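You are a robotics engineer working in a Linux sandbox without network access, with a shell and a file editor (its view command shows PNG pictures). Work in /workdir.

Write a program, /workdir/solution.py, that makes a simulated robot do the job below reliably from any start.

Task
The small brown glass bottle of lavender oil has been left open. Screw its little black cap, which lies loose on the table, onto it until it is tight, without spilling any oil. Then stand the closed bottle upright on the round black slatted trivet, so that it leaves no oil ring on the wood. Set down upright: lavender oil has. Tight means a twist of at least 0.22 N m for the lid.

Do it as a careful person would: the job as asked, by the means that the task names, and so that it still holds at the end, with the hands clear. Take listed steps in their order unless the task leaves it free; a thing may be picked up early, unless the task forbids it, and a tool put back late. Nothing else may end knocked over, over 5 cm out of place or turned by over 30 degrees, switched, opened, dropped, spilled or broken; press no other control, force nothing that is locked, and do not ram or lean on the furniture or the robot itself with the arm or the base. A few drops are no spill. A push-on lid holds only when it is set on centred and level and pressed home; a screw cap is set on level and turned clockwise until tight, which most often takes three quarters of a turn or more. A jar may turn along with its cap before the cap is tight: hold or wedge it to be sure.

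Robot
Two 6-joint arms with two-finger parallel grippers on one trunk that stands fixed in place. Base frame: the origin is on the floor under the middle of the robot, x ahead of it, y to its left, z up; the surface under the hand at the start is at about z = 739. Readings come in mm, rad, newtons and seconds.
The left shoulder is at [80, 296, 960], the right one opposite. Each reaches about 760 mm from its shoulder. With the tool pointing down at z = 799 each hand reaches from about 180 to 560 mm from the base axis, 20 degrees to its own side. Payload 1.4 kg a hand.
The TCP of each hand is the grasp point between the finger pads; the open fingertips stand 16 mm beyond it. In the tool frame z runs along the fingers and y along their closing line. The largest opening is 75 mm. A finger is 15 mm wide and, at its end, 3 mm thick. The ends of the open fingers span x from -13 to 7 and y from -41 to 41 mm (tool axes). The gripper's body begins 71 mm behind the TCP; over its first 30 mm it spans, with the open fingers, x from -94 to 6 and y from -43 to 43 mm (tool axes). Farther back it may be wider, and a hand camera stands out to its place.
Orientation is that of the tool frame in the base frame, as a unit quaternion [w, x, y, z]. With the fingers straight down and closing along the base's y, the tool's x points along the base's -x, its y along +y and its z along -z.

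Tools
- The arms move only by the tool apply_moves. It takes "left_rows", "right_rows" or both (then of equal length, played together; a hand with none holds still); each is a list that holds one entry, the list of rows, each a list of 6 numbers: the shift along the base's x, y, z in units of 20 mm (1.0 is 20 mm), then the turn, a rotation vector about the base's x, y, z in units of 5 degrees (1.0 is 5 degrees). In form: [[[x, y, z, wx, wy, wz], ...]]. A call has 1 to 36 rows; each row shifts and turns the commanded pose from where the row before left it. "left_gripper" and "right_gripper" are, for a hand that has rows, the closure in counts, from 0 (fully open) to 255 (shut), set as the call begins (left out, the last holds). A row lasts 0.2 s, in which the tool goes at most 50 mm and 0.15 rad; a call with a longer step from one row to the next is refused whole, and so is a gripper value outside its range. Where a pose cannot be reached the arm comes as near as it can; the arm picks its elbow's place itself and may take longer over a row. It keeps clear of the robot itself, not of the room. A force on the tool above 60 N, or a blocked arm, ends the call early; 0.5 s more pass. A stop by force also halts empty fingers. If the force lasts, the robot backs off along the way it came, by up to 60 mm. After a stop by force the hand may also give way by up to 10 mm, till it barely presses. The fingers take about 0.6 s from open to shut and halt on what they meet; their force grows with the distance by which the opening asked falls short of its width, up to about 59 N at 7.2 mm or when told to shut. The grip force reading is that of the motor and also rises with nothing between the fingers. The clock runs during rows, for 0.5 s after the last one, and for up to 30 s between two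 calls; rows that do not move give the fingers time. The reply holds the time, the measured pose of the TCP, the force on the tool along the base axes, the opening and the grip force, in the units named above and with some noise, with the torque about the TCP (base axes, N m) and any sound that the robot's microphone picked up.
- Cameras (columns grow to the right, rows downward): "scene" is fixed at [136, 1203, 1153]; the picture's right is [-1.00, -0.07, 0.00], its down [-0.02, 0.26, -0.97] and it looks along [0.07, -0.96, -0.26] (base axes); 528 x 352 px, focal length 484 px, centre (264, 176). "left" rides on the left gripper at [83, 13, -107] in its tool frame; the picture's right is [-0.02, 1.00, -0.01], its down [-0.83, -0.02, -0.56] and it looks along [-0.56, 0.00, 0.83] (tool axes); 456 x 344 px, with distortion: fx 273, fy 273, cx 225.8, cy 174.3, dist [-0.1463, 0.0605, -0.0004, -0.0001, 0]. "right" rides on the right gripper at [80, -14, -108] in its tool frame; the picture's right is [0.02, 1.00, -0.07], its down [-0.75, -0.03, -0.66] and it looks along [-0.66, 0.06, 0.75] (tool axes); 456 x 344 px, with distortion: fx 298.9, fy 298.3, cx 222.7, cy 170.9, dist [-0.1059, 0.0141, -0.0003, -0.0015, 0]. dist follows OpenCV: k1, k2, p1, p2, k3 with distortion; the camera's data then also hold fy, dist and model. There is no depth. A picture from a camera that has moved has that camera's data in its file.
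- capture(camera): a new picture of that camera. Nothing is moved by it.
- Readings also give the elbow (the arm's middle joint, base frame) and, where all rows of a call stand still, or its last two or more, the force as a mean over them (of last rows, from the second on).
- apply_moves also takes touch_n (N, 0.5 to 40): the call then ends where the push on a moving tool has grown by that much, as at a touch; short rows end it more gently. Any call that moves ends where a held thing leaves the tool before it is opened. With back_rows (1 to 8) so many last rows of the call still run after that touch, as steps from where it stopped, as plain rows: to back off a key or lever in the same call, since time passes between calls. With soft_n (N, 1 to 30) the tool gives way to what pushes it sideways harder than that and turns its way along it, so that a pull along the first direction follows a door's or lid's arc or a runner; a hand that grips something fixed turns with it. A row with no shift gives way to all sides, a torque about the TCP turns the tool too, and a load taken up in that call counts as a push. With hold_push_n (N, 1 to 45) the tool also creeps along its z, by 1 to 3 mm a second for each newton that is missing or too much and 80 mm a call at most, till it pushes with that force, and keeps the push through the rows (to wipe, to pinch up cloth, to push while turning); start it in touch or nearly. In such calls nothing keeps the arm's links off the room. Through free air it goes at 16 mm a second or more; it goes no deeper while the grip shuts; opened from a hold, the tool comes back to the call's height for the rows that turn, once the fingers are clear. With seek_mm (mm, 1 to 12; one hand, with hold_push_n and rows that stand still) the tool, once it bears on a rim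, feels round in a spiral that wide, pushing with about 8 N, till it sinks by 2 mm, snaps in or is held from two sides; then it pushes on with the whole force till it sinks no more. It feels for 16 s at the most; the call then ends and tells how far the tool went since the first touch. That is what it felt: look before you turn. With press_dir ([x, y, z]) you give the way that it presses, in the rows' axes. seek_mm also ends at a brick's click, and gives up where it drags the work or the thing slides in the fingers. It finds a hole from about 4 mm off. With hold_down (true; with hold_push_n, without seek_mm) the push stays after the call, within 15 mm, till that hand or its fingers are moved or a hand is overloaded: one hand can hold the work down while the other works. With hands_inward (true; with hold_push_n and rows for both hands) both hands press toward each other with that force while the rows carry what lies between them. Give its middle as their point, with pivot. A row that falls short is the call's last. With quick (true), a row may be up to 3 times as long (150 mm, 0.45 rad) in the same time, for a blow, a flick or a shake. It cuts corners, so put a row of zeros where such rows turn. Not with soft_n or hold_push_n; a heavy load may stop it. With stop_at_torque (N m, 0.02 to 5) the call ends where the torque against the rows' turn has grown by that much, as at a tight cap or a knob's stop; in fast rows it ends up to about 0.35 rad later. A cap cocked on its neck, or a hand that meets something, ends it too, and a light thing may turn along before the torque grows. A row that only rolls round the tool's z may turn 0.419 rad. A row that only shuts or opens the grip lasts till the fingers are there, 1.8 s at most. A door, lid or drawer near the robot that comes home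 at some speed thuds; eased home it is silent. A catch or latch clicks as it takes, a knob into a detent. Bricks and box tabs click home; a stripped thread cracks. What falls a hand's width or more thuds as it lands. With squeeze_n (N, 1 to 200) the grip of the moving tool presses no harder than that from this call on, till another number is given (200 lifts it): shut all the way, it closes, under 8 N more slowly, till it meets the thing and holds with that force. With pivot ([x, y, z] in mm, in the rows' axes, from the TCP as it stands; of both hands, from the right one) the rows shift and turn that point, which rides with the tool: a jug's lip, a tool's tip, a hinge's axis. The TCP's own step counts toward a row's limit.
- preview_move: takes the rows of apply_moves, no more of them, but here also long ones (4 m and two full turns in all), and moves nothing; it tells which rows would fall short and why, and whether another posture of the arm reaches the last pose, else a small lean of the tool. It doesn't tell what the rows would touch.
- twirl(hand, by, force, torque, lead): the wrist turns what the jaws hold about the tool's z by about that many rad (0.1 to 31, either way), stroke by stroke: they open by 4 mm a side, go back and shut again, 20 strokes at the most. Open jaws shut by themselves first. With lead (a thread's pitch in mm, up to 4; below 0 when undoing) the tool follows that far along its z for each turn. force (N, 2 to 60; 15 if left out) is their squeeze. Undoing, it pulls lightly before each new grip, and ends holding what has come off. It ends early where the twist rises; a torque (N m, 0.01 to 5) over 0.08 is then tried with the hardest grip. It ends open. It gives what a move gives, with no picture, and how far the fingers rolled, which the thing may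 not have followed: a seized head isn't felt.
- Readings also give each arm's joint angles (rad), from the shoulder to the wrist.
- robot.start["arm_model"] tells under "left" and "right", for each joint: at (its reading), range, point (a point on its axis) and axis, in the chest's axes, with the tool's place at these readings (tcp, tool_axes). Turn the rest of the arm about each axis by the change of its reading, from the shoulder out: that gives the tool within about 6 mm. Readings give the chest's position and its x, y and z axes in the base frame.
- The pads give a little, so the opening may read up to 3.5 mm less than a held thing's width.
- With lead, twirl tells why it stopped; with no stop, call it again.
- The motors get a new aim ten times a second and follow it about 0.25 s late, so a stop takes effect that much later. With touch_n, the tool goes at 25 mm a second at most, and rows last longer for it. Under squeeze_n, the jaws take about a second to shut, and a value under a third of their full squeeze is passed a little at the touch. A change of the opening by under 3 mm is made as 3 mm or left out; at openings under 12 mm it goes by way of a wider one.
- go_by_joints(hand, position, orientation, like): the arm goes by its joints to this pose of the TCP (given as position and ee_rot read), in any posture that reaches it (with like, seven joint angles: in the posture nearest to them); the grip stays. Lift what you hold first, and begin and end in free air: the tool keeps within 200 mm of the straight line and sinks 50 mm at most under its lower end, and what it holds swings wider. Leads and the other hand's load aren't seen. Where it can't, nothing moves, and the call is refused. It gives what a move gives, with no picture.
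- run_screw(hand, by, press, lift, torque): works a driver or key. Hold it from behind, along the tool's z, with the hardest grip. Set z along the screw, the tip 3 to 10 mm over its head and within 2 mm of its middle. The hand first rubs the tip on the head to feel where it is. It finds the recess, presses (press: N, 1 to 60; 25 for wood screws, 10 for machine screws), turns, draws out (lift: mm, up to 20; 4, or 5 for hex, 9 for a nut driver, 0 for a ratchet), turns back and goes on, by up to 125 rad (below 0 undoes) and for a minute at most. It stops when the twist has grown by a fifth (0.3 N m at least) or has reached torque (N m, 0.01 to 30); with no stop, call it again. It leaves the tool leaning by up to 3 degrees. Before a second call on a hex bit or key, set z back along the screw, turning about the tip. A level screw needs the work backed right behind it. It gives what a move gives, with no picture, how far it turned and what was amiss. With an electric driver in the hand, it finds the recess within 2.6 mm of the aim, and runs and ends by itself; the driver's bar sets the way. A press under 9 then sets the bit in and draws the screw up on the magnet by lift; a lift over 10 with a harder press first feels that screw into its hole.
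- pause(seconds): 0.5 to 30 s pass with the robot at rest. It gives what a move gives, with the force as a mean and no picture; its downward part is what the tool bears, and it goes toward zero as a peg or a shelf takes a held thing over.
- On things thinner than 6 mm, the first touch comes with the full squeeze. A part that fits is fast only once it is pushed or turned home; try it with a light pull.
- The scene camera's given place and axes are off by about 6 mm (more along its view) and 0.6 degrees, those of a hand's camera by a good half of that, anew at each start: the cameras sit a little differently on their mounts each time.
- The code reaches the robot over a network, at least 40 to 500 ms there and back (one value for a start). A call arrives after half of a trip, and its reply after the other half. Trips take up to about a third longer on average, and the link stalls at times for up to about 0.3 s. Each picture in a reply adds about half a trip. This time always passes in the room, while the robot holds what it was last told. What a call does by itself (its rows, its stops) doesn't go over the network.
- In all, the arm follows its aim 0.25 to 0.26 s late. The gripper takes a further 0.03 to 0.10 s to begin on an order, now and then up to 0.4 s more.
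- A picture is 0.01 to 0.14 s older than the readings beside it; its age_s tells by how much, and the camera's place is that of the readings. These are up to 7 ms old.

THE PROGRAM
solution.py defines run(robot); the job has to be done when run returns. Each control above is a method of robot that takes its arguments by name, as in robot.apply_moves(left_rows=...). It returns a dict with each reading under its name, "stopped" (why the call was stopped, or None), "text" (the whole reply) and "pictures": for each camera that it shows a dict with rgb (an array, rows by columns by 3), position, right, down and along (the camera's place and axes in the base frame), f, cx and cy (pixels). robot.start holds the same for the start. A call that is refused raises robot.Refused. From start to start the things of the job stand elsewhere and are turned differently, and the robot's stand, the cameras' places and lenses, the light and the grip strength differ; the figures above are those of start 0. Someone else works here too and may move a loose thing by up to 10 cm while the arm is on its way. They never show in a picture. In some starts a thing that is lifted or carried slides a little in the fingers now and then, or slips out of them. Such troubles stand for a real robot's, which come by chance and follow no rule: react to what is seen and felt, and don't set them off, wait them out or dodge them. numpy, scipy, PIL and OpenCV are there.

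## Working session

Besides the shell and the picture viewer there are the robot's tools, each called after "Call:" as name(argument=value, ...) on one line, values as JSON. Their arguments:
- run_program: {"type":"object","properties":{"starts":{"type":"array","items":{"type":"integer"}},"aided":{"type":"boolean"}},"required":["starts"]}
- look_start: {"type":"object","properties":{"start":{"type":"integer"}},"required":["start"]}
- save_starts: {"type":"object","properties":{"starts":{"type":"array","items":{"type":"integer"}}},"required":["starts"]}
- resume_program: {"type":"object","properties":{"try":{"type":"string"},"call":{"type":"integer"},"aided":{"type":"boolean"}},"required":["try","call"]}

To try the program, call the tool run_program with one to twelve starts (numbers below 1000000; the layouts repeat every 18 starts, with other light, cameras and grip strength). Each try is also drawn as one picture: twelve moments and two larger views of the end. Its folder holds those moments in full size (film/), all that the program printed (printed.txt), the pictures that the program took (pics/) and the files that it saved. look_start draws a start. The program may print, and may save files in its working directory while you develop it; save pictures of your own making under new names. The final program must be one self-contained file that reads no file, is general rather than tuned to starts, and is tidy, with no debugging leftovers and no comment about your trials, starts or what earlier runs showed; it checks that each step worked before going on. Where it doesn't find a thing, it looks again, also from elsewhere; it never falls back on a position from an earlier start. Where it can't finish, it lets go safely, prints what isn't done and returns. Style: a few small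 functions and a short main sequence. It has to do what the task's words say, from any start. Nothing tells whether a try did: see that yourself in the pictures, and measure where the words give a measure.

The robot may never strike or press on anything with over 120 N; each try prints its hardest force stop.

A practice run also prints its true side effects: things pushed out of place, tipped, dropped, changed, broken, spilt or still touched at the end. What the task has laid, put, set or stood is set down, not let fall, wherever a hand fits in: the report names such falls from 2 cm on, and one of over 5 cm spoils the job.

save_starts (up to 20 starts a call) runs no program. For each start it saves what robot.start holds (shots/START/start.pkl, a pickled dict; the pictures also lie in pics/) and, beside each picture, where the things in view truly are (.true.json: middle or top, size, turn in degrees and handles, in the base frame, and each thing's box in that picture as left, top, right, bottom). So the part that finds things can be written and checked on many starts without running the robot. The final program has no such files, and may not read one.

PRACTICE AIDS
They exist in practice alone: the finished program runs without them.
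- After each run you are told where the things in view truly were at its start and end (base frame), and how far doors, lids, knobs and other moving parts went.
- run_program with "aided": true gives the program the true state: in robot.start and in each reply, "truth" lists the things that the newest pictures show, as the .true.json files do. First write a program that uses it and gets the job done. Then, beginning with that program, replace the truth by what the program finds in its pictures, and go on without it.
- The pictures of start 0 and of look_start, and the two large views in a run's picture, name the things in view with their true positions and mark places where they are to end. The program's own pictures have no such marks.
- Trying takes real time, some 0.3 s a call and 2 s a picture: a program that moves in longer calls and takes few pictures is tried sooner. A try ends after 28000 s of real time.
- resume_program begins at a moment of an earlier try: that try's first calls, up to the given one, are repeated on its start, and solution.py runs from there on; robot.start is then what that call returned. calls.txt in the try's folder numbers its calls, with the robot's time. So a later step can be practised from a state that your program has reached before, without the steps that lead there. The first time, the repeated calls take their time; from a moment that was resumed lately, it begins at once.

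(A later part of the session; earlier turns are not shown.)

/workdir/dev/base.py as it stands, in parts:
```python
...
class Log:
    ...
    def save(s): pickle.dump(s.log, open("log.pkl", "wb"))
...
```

```bash
cd /workdir && sed -n 355,706p solution.py
```

```text
    band = np.clip(.16 * radius, 1.5, 6)
    steps = np.arange(0, reach * radius / thing.profile[0][0], band)
    spots = middle + np.stack(np.meshgrid(*[np.union1d(steps, -steps)] * 2), axis=-1).reshape(-1, 1, 2)
    inside, outside = (sample(view.light, spots + rim + way * band * NORMALS, 0) for way in (-1, 1))
    scores = np.nan_to_num(np.clip((outside - inside) / .5, -1, 1) * (outside > -1.1)).mean(axis=1)
    return scores.max(), view.point_at(spots[scores.argmax(), 0], (foot + thing.middle())[2]) - thing.middle()


def fit_edges(view, thing, foot):
    """Fit the outline's place and size to the nearest edges; the score is the share of it that is borne out."""
    size = 1
    for span in (.3, .2, .1):
        middle, rim = outline(view, thing, foot)
        support = (rim * NORMALS).sum(axis=1)
        width = max(span * min(support.mean(), 35), 2)
        offsets = np.linspace(-width, width, 41)
        probes = (middle + size * rim)[:, None] + offsets[:, None] * NORMALS[:, None]
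        inside, outside = (np.exp(sample(view.light, probes + way * NORMALS[:, None])) for way in (-1, 1))
        rise = np.nan_to_num(outside - inside)
        found, clear = offsets[rise.argmax(axis=1)], rise.max(axis=1) > .07
        terms, fit = np.column_stack([NORMALS, support / support.mean()]), np.zeros(3)
        for tolerance in (width, width / 2, width / 4, width / 5):
            weights = clear / (1 + ((found - terms @ fit) / tolerance)**2)**2
            fit = np.linalg.solve(terms.T * weights @ terms + np.diag([.01, .01, .3]), terms.T * weights @ found)
        pixel, size = middle + fit[:2], size + fit[2] / support.mean()
        foot = view.point_at(pixel, (foot + thing.middle())[2]) - thing.middle()
    share = np.mean(clear & (abs(found - terms @ fit) < .6 + .025 * support.mean()))
    alike = share > .3 and abs(size - 1) < .17 and thing.looks_right(view, thing, foot)
    return Sighting(view, foot, pixel, size * thing.size, share * alike)


def sight(view, thing, feet, reach):
    """The best sighting of the thing within `reach` mm of any of the given places."""
    matches = sorted((match(view, thing, foot, reach) for foot in feet), key=lambda m: -m[0])
    sightings = [fit_edges(view, thing, foot) for score, foot in matches[:4] if score > .25]
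    return max(sightings, key=lambda s: s.score, default=Sighting(view, feet[0]))


def locate(thing, views, feet, reach):
    """Put the thing where most views agree that it stands; gives their summed scores."""
    seen = [s for s in (sight(view, thing, feet, reach) for view in views) if s.score > thing.sure]
    groups = [[other for other in seen if norm(other.foot - s.foot) < 60] for s in seen]
    thing.sightings = tuple(max(groups, key=lambda group: sum(s.score for s in group), default=()))
    if seen:
        thing.foot = np.median([s.foot for s in thing.sightings], axis=0)
        thing.size = np.median([s.size for s in thing.sightings])
    return sum(s.score for s in thing.sightings)


def find_fingertips(views):
    """Pixels of the open fingertips: the ends of what stays dark in all of one hand's views."""
    rows, columns = np.nonzero(cv2.resize(np.max([view.light for view in views], axis=0), None, fx=3, fy=3) < -.6)
    dark = (np.column_stack([columns, rows]) + .5) / 3
    tips = []
    for tip in FINGERTIPS:
        end, back = views[0].project(np.array([tip, tip * [1, 1.04, 0]]), views[0].mount)
        near = dark[norm(dark - end) < 30]
        along = near @ (end - back) / norm(end - back)
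        tips.append(near[along > along.max() - 1].mean(axis=0) if len(near) else end)
    return np.array(tips)


def calibrate(arms, views, things):
    """Fit the arms' errors, the things' places and the table's height to all sightings."""
    groups = [[view for view in views if view.arm is arm and view.opening > 73] for arm in arms]
    tips = [(group[0], find_fingertips(group)) for group in groups if len(group) > 3]

    def misfits(values):
        for arm, part in zip(arms, values[:40].reshape(2, -1)):
            arm.error = ERROR_MEAN + ERROR_SPREAD * part
        errors = [np.ravel(view.project(FINGERTIPS, view.true_mount()) - pixels) / 1.5 for view, pixels in tips]
        cameras = {view: view.camera() for view in views}
        for thing, spot in zip(things, values[41:].reshape(-1, 2)):
            thing.foot = np.append(spot, values[40])
            middle = thing.foot + thing.middle()
            errors += [(s.view.project(middle, cameras[s.view]) - s.pixel) * s.score**3 / .7 for s in thing.sightings]
        errors = np.concatenate(errors)
        return np.concatenate([errors / (1 + (errors / 3)**2)**.3, values[:40], [(values[40] - TABLE) / 10]])

    start = [(arm.error - ERROR_MEAN) / ERROR_SPREAD for arm in arms]
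    start += [things[0].foot[2:]] + [thing.foot[:2] for thing in things]
    misfits(least_squares(misfits, np.concatenate(start), ftol=3e-3, max_nfev=25).x)


# ---------------------------------------------------------------- keeping clear

CELL = 10
GRID = np.stack(np.meshgrid(np.arange(0, 901, CELL), np.arange(-700, 701, CELL), [0], indexing="ij"), -1)[:, :, 0]
LEVELS = np.arange(5, 400, CELL)
TALL = np.where(abs(GRID[..., 1]) > 450, 300, 190)
FINGER_POINTS = [(-1, 2, 9), (-20, 5, -9), (-40, 8, -29), (-65, 8, -44), (-90, 8, -57), (0, 6, -20), (0, 13, -48)]
ARM_BALLS = [(1, 0, 0, 150, 35), (2, 0, 0, 0, 45), (2, 60, 0, 55, 35), (2, 120, 0, 60, 35), (2, 180, 0, 60, 35),
             (3, 0, 0, 0, 42), (3, 35, 0, 50, 35), (3, 74, 0, 40, 34), (3, 74, 0, 75, 36),
             (6, -44, 0, -166, 38), (6, -44, 0, -135, 34), (6, -44, 0, -105, 34)]
GUARD = 42  # the robot refuses to bring an upper arm or forearm any nearer to the other arm


def balls(arm, joints, opening, guard=0):
    """Centres and radii of balls that cover the arm."""
    parts = np.array(
        ARM_BALLS + [(6, x, y, -78, 15) for x in (-80, -44, -8) for y in (-30, 30)]
        + [(6, -86, y, -68, 18) for y in (-33, 33)]
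        + [(6, 86, 10 * arm.side, -115, 19), (6, 55, 8 * arm.side, -121, 9), (6, 22, 5 * arm.side, -121, 9)]
        + [(6, x, way * (y + opening / 2), z, 8) for x, y, z in FINGER_POINTS for way in (-1, 1)])
    frames = np.stack(arm.frames(joints), axis=-3)[..., parts[:, 0].astype(int), :, :]
    return place(frames, parts[:, 1:4]), parts[:, 4] + guard * (parts[:, 0] < 3)


def height_map(views, table, things):
    """How high the other things on the table can be: a line of sight that ends on bare wood passes over them."""
    points = GRID[:, :, None] + np.outer(table + LEVELS, Z)
    passed = np.array([sample(view.bare_wood(), view.project(points), 0) for view in views])
    filled = np.nansum(passed[..., :6] - .2, axis=0) <= 0
    filled[GRID[..., 0] < 200] = False
    for thing in things:
        filled[norm((GRID - thing.foot)[..., :2]) < thing.radius() + 25] = False
    broad = ndimage.binary_opening(filled, np.ones((4, 4, 1))).any(axis=-1)
    tops = np.clip((LEVELS * ~(passed > 0).any(axis=0) * (LEVELS < 200)).max(axis=-1), 90, 190)
    return np.maximum(ndimage.grey_dilation(broad * np.where(tops < 190, tops, TALL), 3), CELL * filled[..., 0])


class Room:
    """Distances to the robot's beam and to whatever stands on the table, given as a map of heights."""

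    def __init__(self, table, heights):
        self.heights, self.corner = heights, GRID[0, 0] + Z * (table + LEVELS[0])
        x, y, z = GRID[..., :1], GRID[..., 1:2], table + LEVELS
        beam = (x <= 160) & (abs(y) <= 440) & (z < 865)
        posts = (np.hypot(x - 60, abs(y) - 300) < 60) & (z < 1020) | (np.hypot(x - 40, y) < 50)
        self.distance = CELL * (ndimage.distance_transform_edt((LEVELS > heights[..., None]) & ~beam & ~posts) - .5)

    def highest_between(self, start, end):
        near = cdist(GRID.reshape(-1, 3)[:, :2], np.linspace(start, end)[:, :2]).min(axis=1) < 28
        return self.heights.ravel()[near].max()

    def clearance(self, arm, joints, opening=75, other=None):
        """Least room that postures leave: to obstacles, to the other arm and (scaled) to joint limits."""
        centres, radii = balls(arm, joints, opening)
        cells = np.moveaxis((centres - self.corner) / CELL, -1, 0)
        gaps = ndimage.map_coordinates(self.distance, cells, order=1, mode="nearest") - radii
        if other:
            others, sizes = balls(other, other.joints(), other.get("opening"), GUARD)
            spans = (cdist(centres.reshape(-1, 3), others) - sizes).min(axis=1).reshape(gaps.shape)
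            gaps = np.minimum(gaps, spans - sizes)
        spare = np.minimum(joints - JOINT_LOW, JOINT_HIGH - joints).min(axis=-1)
        return np.minimum(gaps.min(axis=-1), 200 * (spare - .03))


def joint_path(start, goal):
    """Joint angles from start to goal, in steps that fit a row."""
    rows = rows_between(np.linspace(start, goal, 11))
    return np.linspace(start, goal, 2 + int(10 * max(norm(rows[:, :3]).max() / 1.8, norm(rows[:, 3:]).max() / 1.5)))[1:]


def travel(arm, other, room, goal):
    """Go to a posture through free air, by way of a detour where the direct way is tight."""
    spread = np.linspace(0, .7, 150)[:, None] * [.5, .7, .7, 1, 1, 1]
    vias = (arm.aimed + goal) / 2 + spread * np.random.default_rng(0).normal(size=spread.shape)
    paths = np.concatenate([np.linspace(arm.aimed, vias, 24), np.linspace(vias, goal, 24)])
    clear = room.clearance(arm, paths, arm.get("opening"), other)
    centres, radii = balls(arm, paths, arm.get("opening"))
    clear = np.minimum(clear, (centres[..., 2] - radii).min(axis=-1) - room.corner[2] - 55)
    best = np.argmin((np.maximum(35 - clear, 0)**4).sum(axis=0) + 3e4 * norm(vias - vias[0]))
    if clear[:, best].min() < min(3, clear[0, 0] - 5, clear[-1, 0] - 5):
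        raise Setback(f"the {arm.name} arm has no clear way")
    arm.follow(np.vstack([joint_path(arm.aimed, vias[best]), joint_path(vias[best], goal)]), dither=False)


def rest_posture(arm):
    return arm.solve(hand_pose(np.array([330, 320 * arm.side, 1000]), 180, 95))


def viewpoint(arm, other, room, target, taken):
    """A high posture that shows the target above the fingers, unlike the postures already taken."""
    yaw, lean, bearing = (a.ravel() for a in np.meshgrid(range(0, 360, 20), [0, 10, 20, 30, 45], range(0, 360, 30)))
    tilts = spin(np.radians(lean)[:, None] * (turn(Z, bearing) @ X))
    sights = frame(tilts, target) @ hand_pose(np.outer(370 / tilts[:, 2, 2], Z), yaw, 67, EYE)
    joints = arm.solve(sights)
    novelty = cdist(joints, taken).min(axis=1) if taken else -.3 * norm(joints[:, 4:])
    score = np.where(room.clearance(arm, joints, other=other) > 25, np.minimum(novelty, 1.5) - (lean / 35)**2, -np.inf)
    return joints[np.argmax(score)] if np.isfinite(score.max()) else None


# ---------------------------------------------------------------- looking around

SEARCH_SPOTS = ([(340, 250), (500, 100), (280, 20)], [(620, 300), (650, 0), (260, 380)])
TABLE_SPOTS = [np.array([x, y, TABLE]) for x in range(200, 761, 80) for y in range(-480, 481, 80)]


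class Scene:
    """The robot's arms, what their cameras have shown, and how far the job has got."""

    def __init__(self, robot):
        readings = dict(robot.start)
        self.robot, self.arms = robot, [Arm(robot, readings, name) for name in ("left", "right")]
        self.turned, self.tight = 0, False
        self.forget()
        self.views += [View(arm, robot.start["pictures"][arm.name]) for arm in self.arms]

    def forget(self):
        self.cap = self.bottle = self.trivet = None
        self.table, self.heights, self.views, self.landmarks, self.rooms = TABLE, TALL, [], [], {}

    def other(self, arm):
        return self.arms[arm is self.arms[0]]

    def things(self):
        return [thing for thing in (self.cap, self.bottle, self.trivet) if thing]

    def put(self, thing, foot):
        """Note a thing's new place; its earlier sightings stay in use as a landmark."""
        self.landmarks.append(replace(thing, foot=foot, sightings=()))
        setattr(self, thing.name, self.landmarks[-1])

    def room(self, *without):
        things = tuple(thing for thing in self.things() if thing not in without)
        if things not in self.rooms:
            discs = [(norm((GRID - thing.foot)[..., :2]) < thing.radius() + 3) * thing.height() for thing in things]
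            self.rooms[things] = Room(self.table, np.max([self.heights] + discs, axis=0))
        return self.rooms[things]

    def capture(self, arm):
        self.views.append(View(arm, self.robot.capture(camera=arm.name)["pictures"][arm.name]))
        return self.views[-1]

    def go(self, arm, posture):
        travel(arm, self.other(arm), self.room(), posture)

    def park(self, arm):
        if arm.gripping():
            raise Setback(f"the {arm.name} hand hasn't let go")
        self.go(arm, rest_posture(arm))


def look_from_above(scene, arm, targets):
    for x, y in targets:
        taken = [view.joints for view in scene.views if view.arm is arm]
        posture = viewpoint(arm, scene.other(arm), scene.room(), np.array([x, y, TABLE]), taken)
        if posture is not None:
            scene.go(arm, posture)
            scene.capture(arm)
    scene.park(arm)


def find_things(views):
    """Search the pictures for the trivet and the bottle, and for the cap unless it is on the bottle."""
    cap, opened, capped, trivet = things = [replace(kind) for kind in (CAP, OPEN_BOTTLE, CAPPED_BOTTLE, TRIVET)]
    support = {thing: locate(thing, views, TABLE_SPOTS, 45) for thing in things}
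    return [cap, opened, trivet] if support[opened] > support[capped] else [capped, trivet]


def survey(scene):
    """Find the things, and learn from their sightings how far the arms' readings are off."""
    for arm in scene.arms:
        scene.park(arm)
        arm.grip(75)
    for spots in SEARCH_SPOTS:
        for arm in scene.arms:
            look_from_above(scene, arm, np.multiply(spots, [1, arm.side]))
        likely = [thing.foot[:2] for thing in find_things(scene.views) if thing.sightings]
        for arm in scene.arms:
            look_from_above(scene, arm, 2 * likely)
        things = find_things(scene.views)
        missing = [thing.name for thing in things if len(thing.sightings) < 3]
        if not missing:
            break
    else:
        raise Setback(f"the {' and the '.join(missing)} can't be seen standing on the table")
    for reach in (45, 5):
        for thing in things:
            if not locate(thing, scene.views, [thing.foot], reach):
                raise Setback(f"the sightings of the {thing.name} don't agree")
        calibrate(scene.arms, scene.views, things)
    for thing in things:
        setattr(scene, thing.name, thing)
    scene.landmarks, scene.table = things, things[0].foot[2]
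    scene.heights = height_map(scene.views, scene.table, things)


def recheck(scene, view, thing):
    """Make sure that the thing is still there; the sighting sharpens the calibration."""
    seen = sight(view, thing, [thing.foot], 15)
    if seen.score < .7 * thing.sure or norm(seen.foot - thing.foot) > 15:
        raise Setback(f"the {thing.name} isn't where it was")
    thing.sightings += (seen,)
    calibrate(scene.arms, scene.views, scene.landmarks)


# ---------------------------------------------------------------- choosing grasps

YAWS = np.arange(0, 360, 10)
WORK_SPOTS = np.array([(x, y, 0) for x in range(230, 621, 30) for y in range(-180, 181, 30)])
RIM = OPEN_BOTTLE.height()
HALF_STROKE = 20  # degrees
HOOK_TILT = 15  # degrees
ROOMY, CRAMPED = 20, -5  # obstacles are reckoned larger than they are, so a slight overlap is still free


@dataclass
class Grasp:
    """Fingertips `height` above a thing's foot and `beyond` its axis; `width` bounds what they should meet."""
    pitch: float
    height: float
    opening: float
    width: tuple
    hover: float = 80
    arm: Arm = None
    yaw: float = 0
    beyond: float = 0

    def tip(self):
        return np.array([np.interp(self.pitch, (75, 100), (-7.5, -1)), 0, 16.5])

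    def ahead(self):
        return turn(Z, self.yaw) @ X

    def pose(self, foot, lift=0):
        at_foot = hand_pose(foot + self.beyond * self.ahead(), self.yaw, self.pitch, self.tip())
        return raised(at_foot, self.height + lift)

    def posture(self, foot, lift=0):
        return self.arm.solve(self.pose(foot, lift))

    def foot(self):
        """Where the held thing's foot is now."""
        return place(self.arm.pose(), self.tip()) - self.beyond * self.ahead() - self.height * Z

    def lookout(self, foot):
        """The place nearest to `foot` where the robot's beam isn't in the camera's way."""
        return foot + X * max(0, 165 - place(self.pose(foot), EYE)[0])

    def holds(self):
        return self.width[0] < self.arm.get("opening") < self.width[1]

    def descent(self, foot, lifts=None):
        return np.array([self.posture(foot, lift) for lift in lifts or np.linspace(0, self.hover, 3)])

    def ease(self, room, foot, lifts=None):
        """The room left on the way down; there is none near a posture at which the arm was held back."""
        postures = self.descent(foot, lifts)
        barred = [200 * (norm(postures - posture) - .3) for posture in self.arm.barred]
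        return np.min([room.clearance(self.arm, postures, self.opening)] + barred, axis=(0, 1))

    def sweep(self, foot, lifts=None):
        centres, radii = zip(*(balls(self.arm, posture, self.opening, GUARD) for posture in self.descent(foot, lifts)))
        return np.hstack(centres), np.hstack(radii)


BODY, LID, NECK_OR_LID = (27, 35), (20, 26), (14, 26)
HOLDING = [Grasp(40, 32, 75, BODY), Grasp(52, 27, 75, BODY)]
PICKING = Grasp(73, 3, 48, LID)
TURNING = replace(PICKING, opening=34)
```

```bash
cd /workdir && python3 - <<'E'
import glob,re
from PIL import Image, ImageDraw
ds=sorted(glob.glob('runs/039_*'))+sorted(glob.glob('runs/040_*'))
W,H=304,229
sheet=Image.new('RGB',(W*6,H*3))
for i,d in enumerate(ds):
    p=sorted(glob.glob(d+'/pics/*.png'))[-1]
    im=Image.open(p).convert('RGB').resize((W,H),Image.LANCZOS)
    ImageDraw.Draw(im).text((4,4),d[-4:],fill=(255,0,0))
    sheet.paste(im,((i%6)*W,(i//6)*H))
sheet.save('v/final_last_views.png')
print(len(ds))
E
cat runs/039_*/printed.txt runs/040_*/printed.txt | sort | uniq -c; for d in runs/039_* runs/040_*; do md5sum $d/solution.py; done | cut -c1-32 | uniq -c; md5sum solution.py; grep -n "open(\|truth\|imwrite\|\.save\|pickle" solution.py
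```

```text
18
     18 Done: the bottle is closed tight and stands on the trivet.
      1 Setback: the left hand stays 17 mm short of its aim.
      1 The cap is tight: 0.43 N m after 268 degrees.
      1 The cap is tight: 0.43 N m after 272 degrees.
      1 The cap is tight: 0.44 N m after 268 degrees.
      1 The cap is tight: 0.44 N m after 270 degrees.
      1 The cap is tight: 0.45 N m after 268 degrees.
      1 The cap is tight: 0.45 N m after 278 degrees.
      1 The cap is tight: 0.46 N m after 270 degrees.
      1 The cap is tight: 0.49 N m after 272 degrees.
      1 The cap is tight: 0.50 N m after 270 degrees.
      1 The cap is tight: 0.51 N m after 278 degrees.
      1 The cap is tight: 0.51 N m after 290 degrees.
      1 The cap is tight: 0.53 N m after 270 degrees.
      1 The cap is tight: 0.53 N m after 272 degrees.
      1 The cap is tight: 0.56 N m after 268 degrees.
      1 The cap is tight: 0.57 N m after 270 degrees.
      1 The cap is tight: 0.61 N m after 270 degrees.
      1 The cap is tight: 0.62 N m after 272 degrees.
      1 The cap is tight: 0.70 N m after 270 degrees.
     18 11c9546ab78453d5c943047647d8e587
11c9546ab78453d5c943047647d8e587  solution.py
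```

View /workdir/v/final_last_views.png

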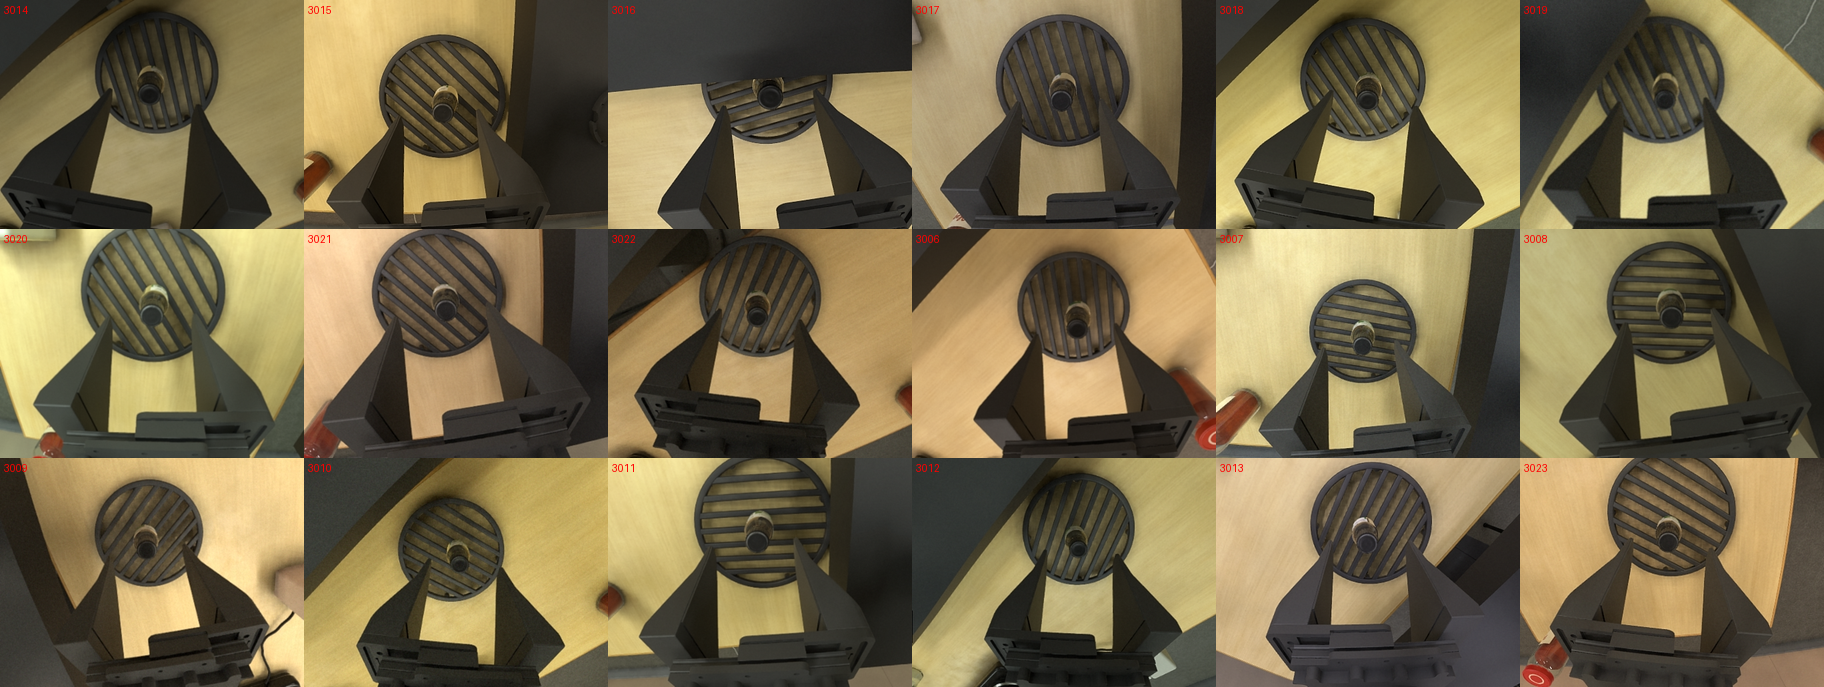

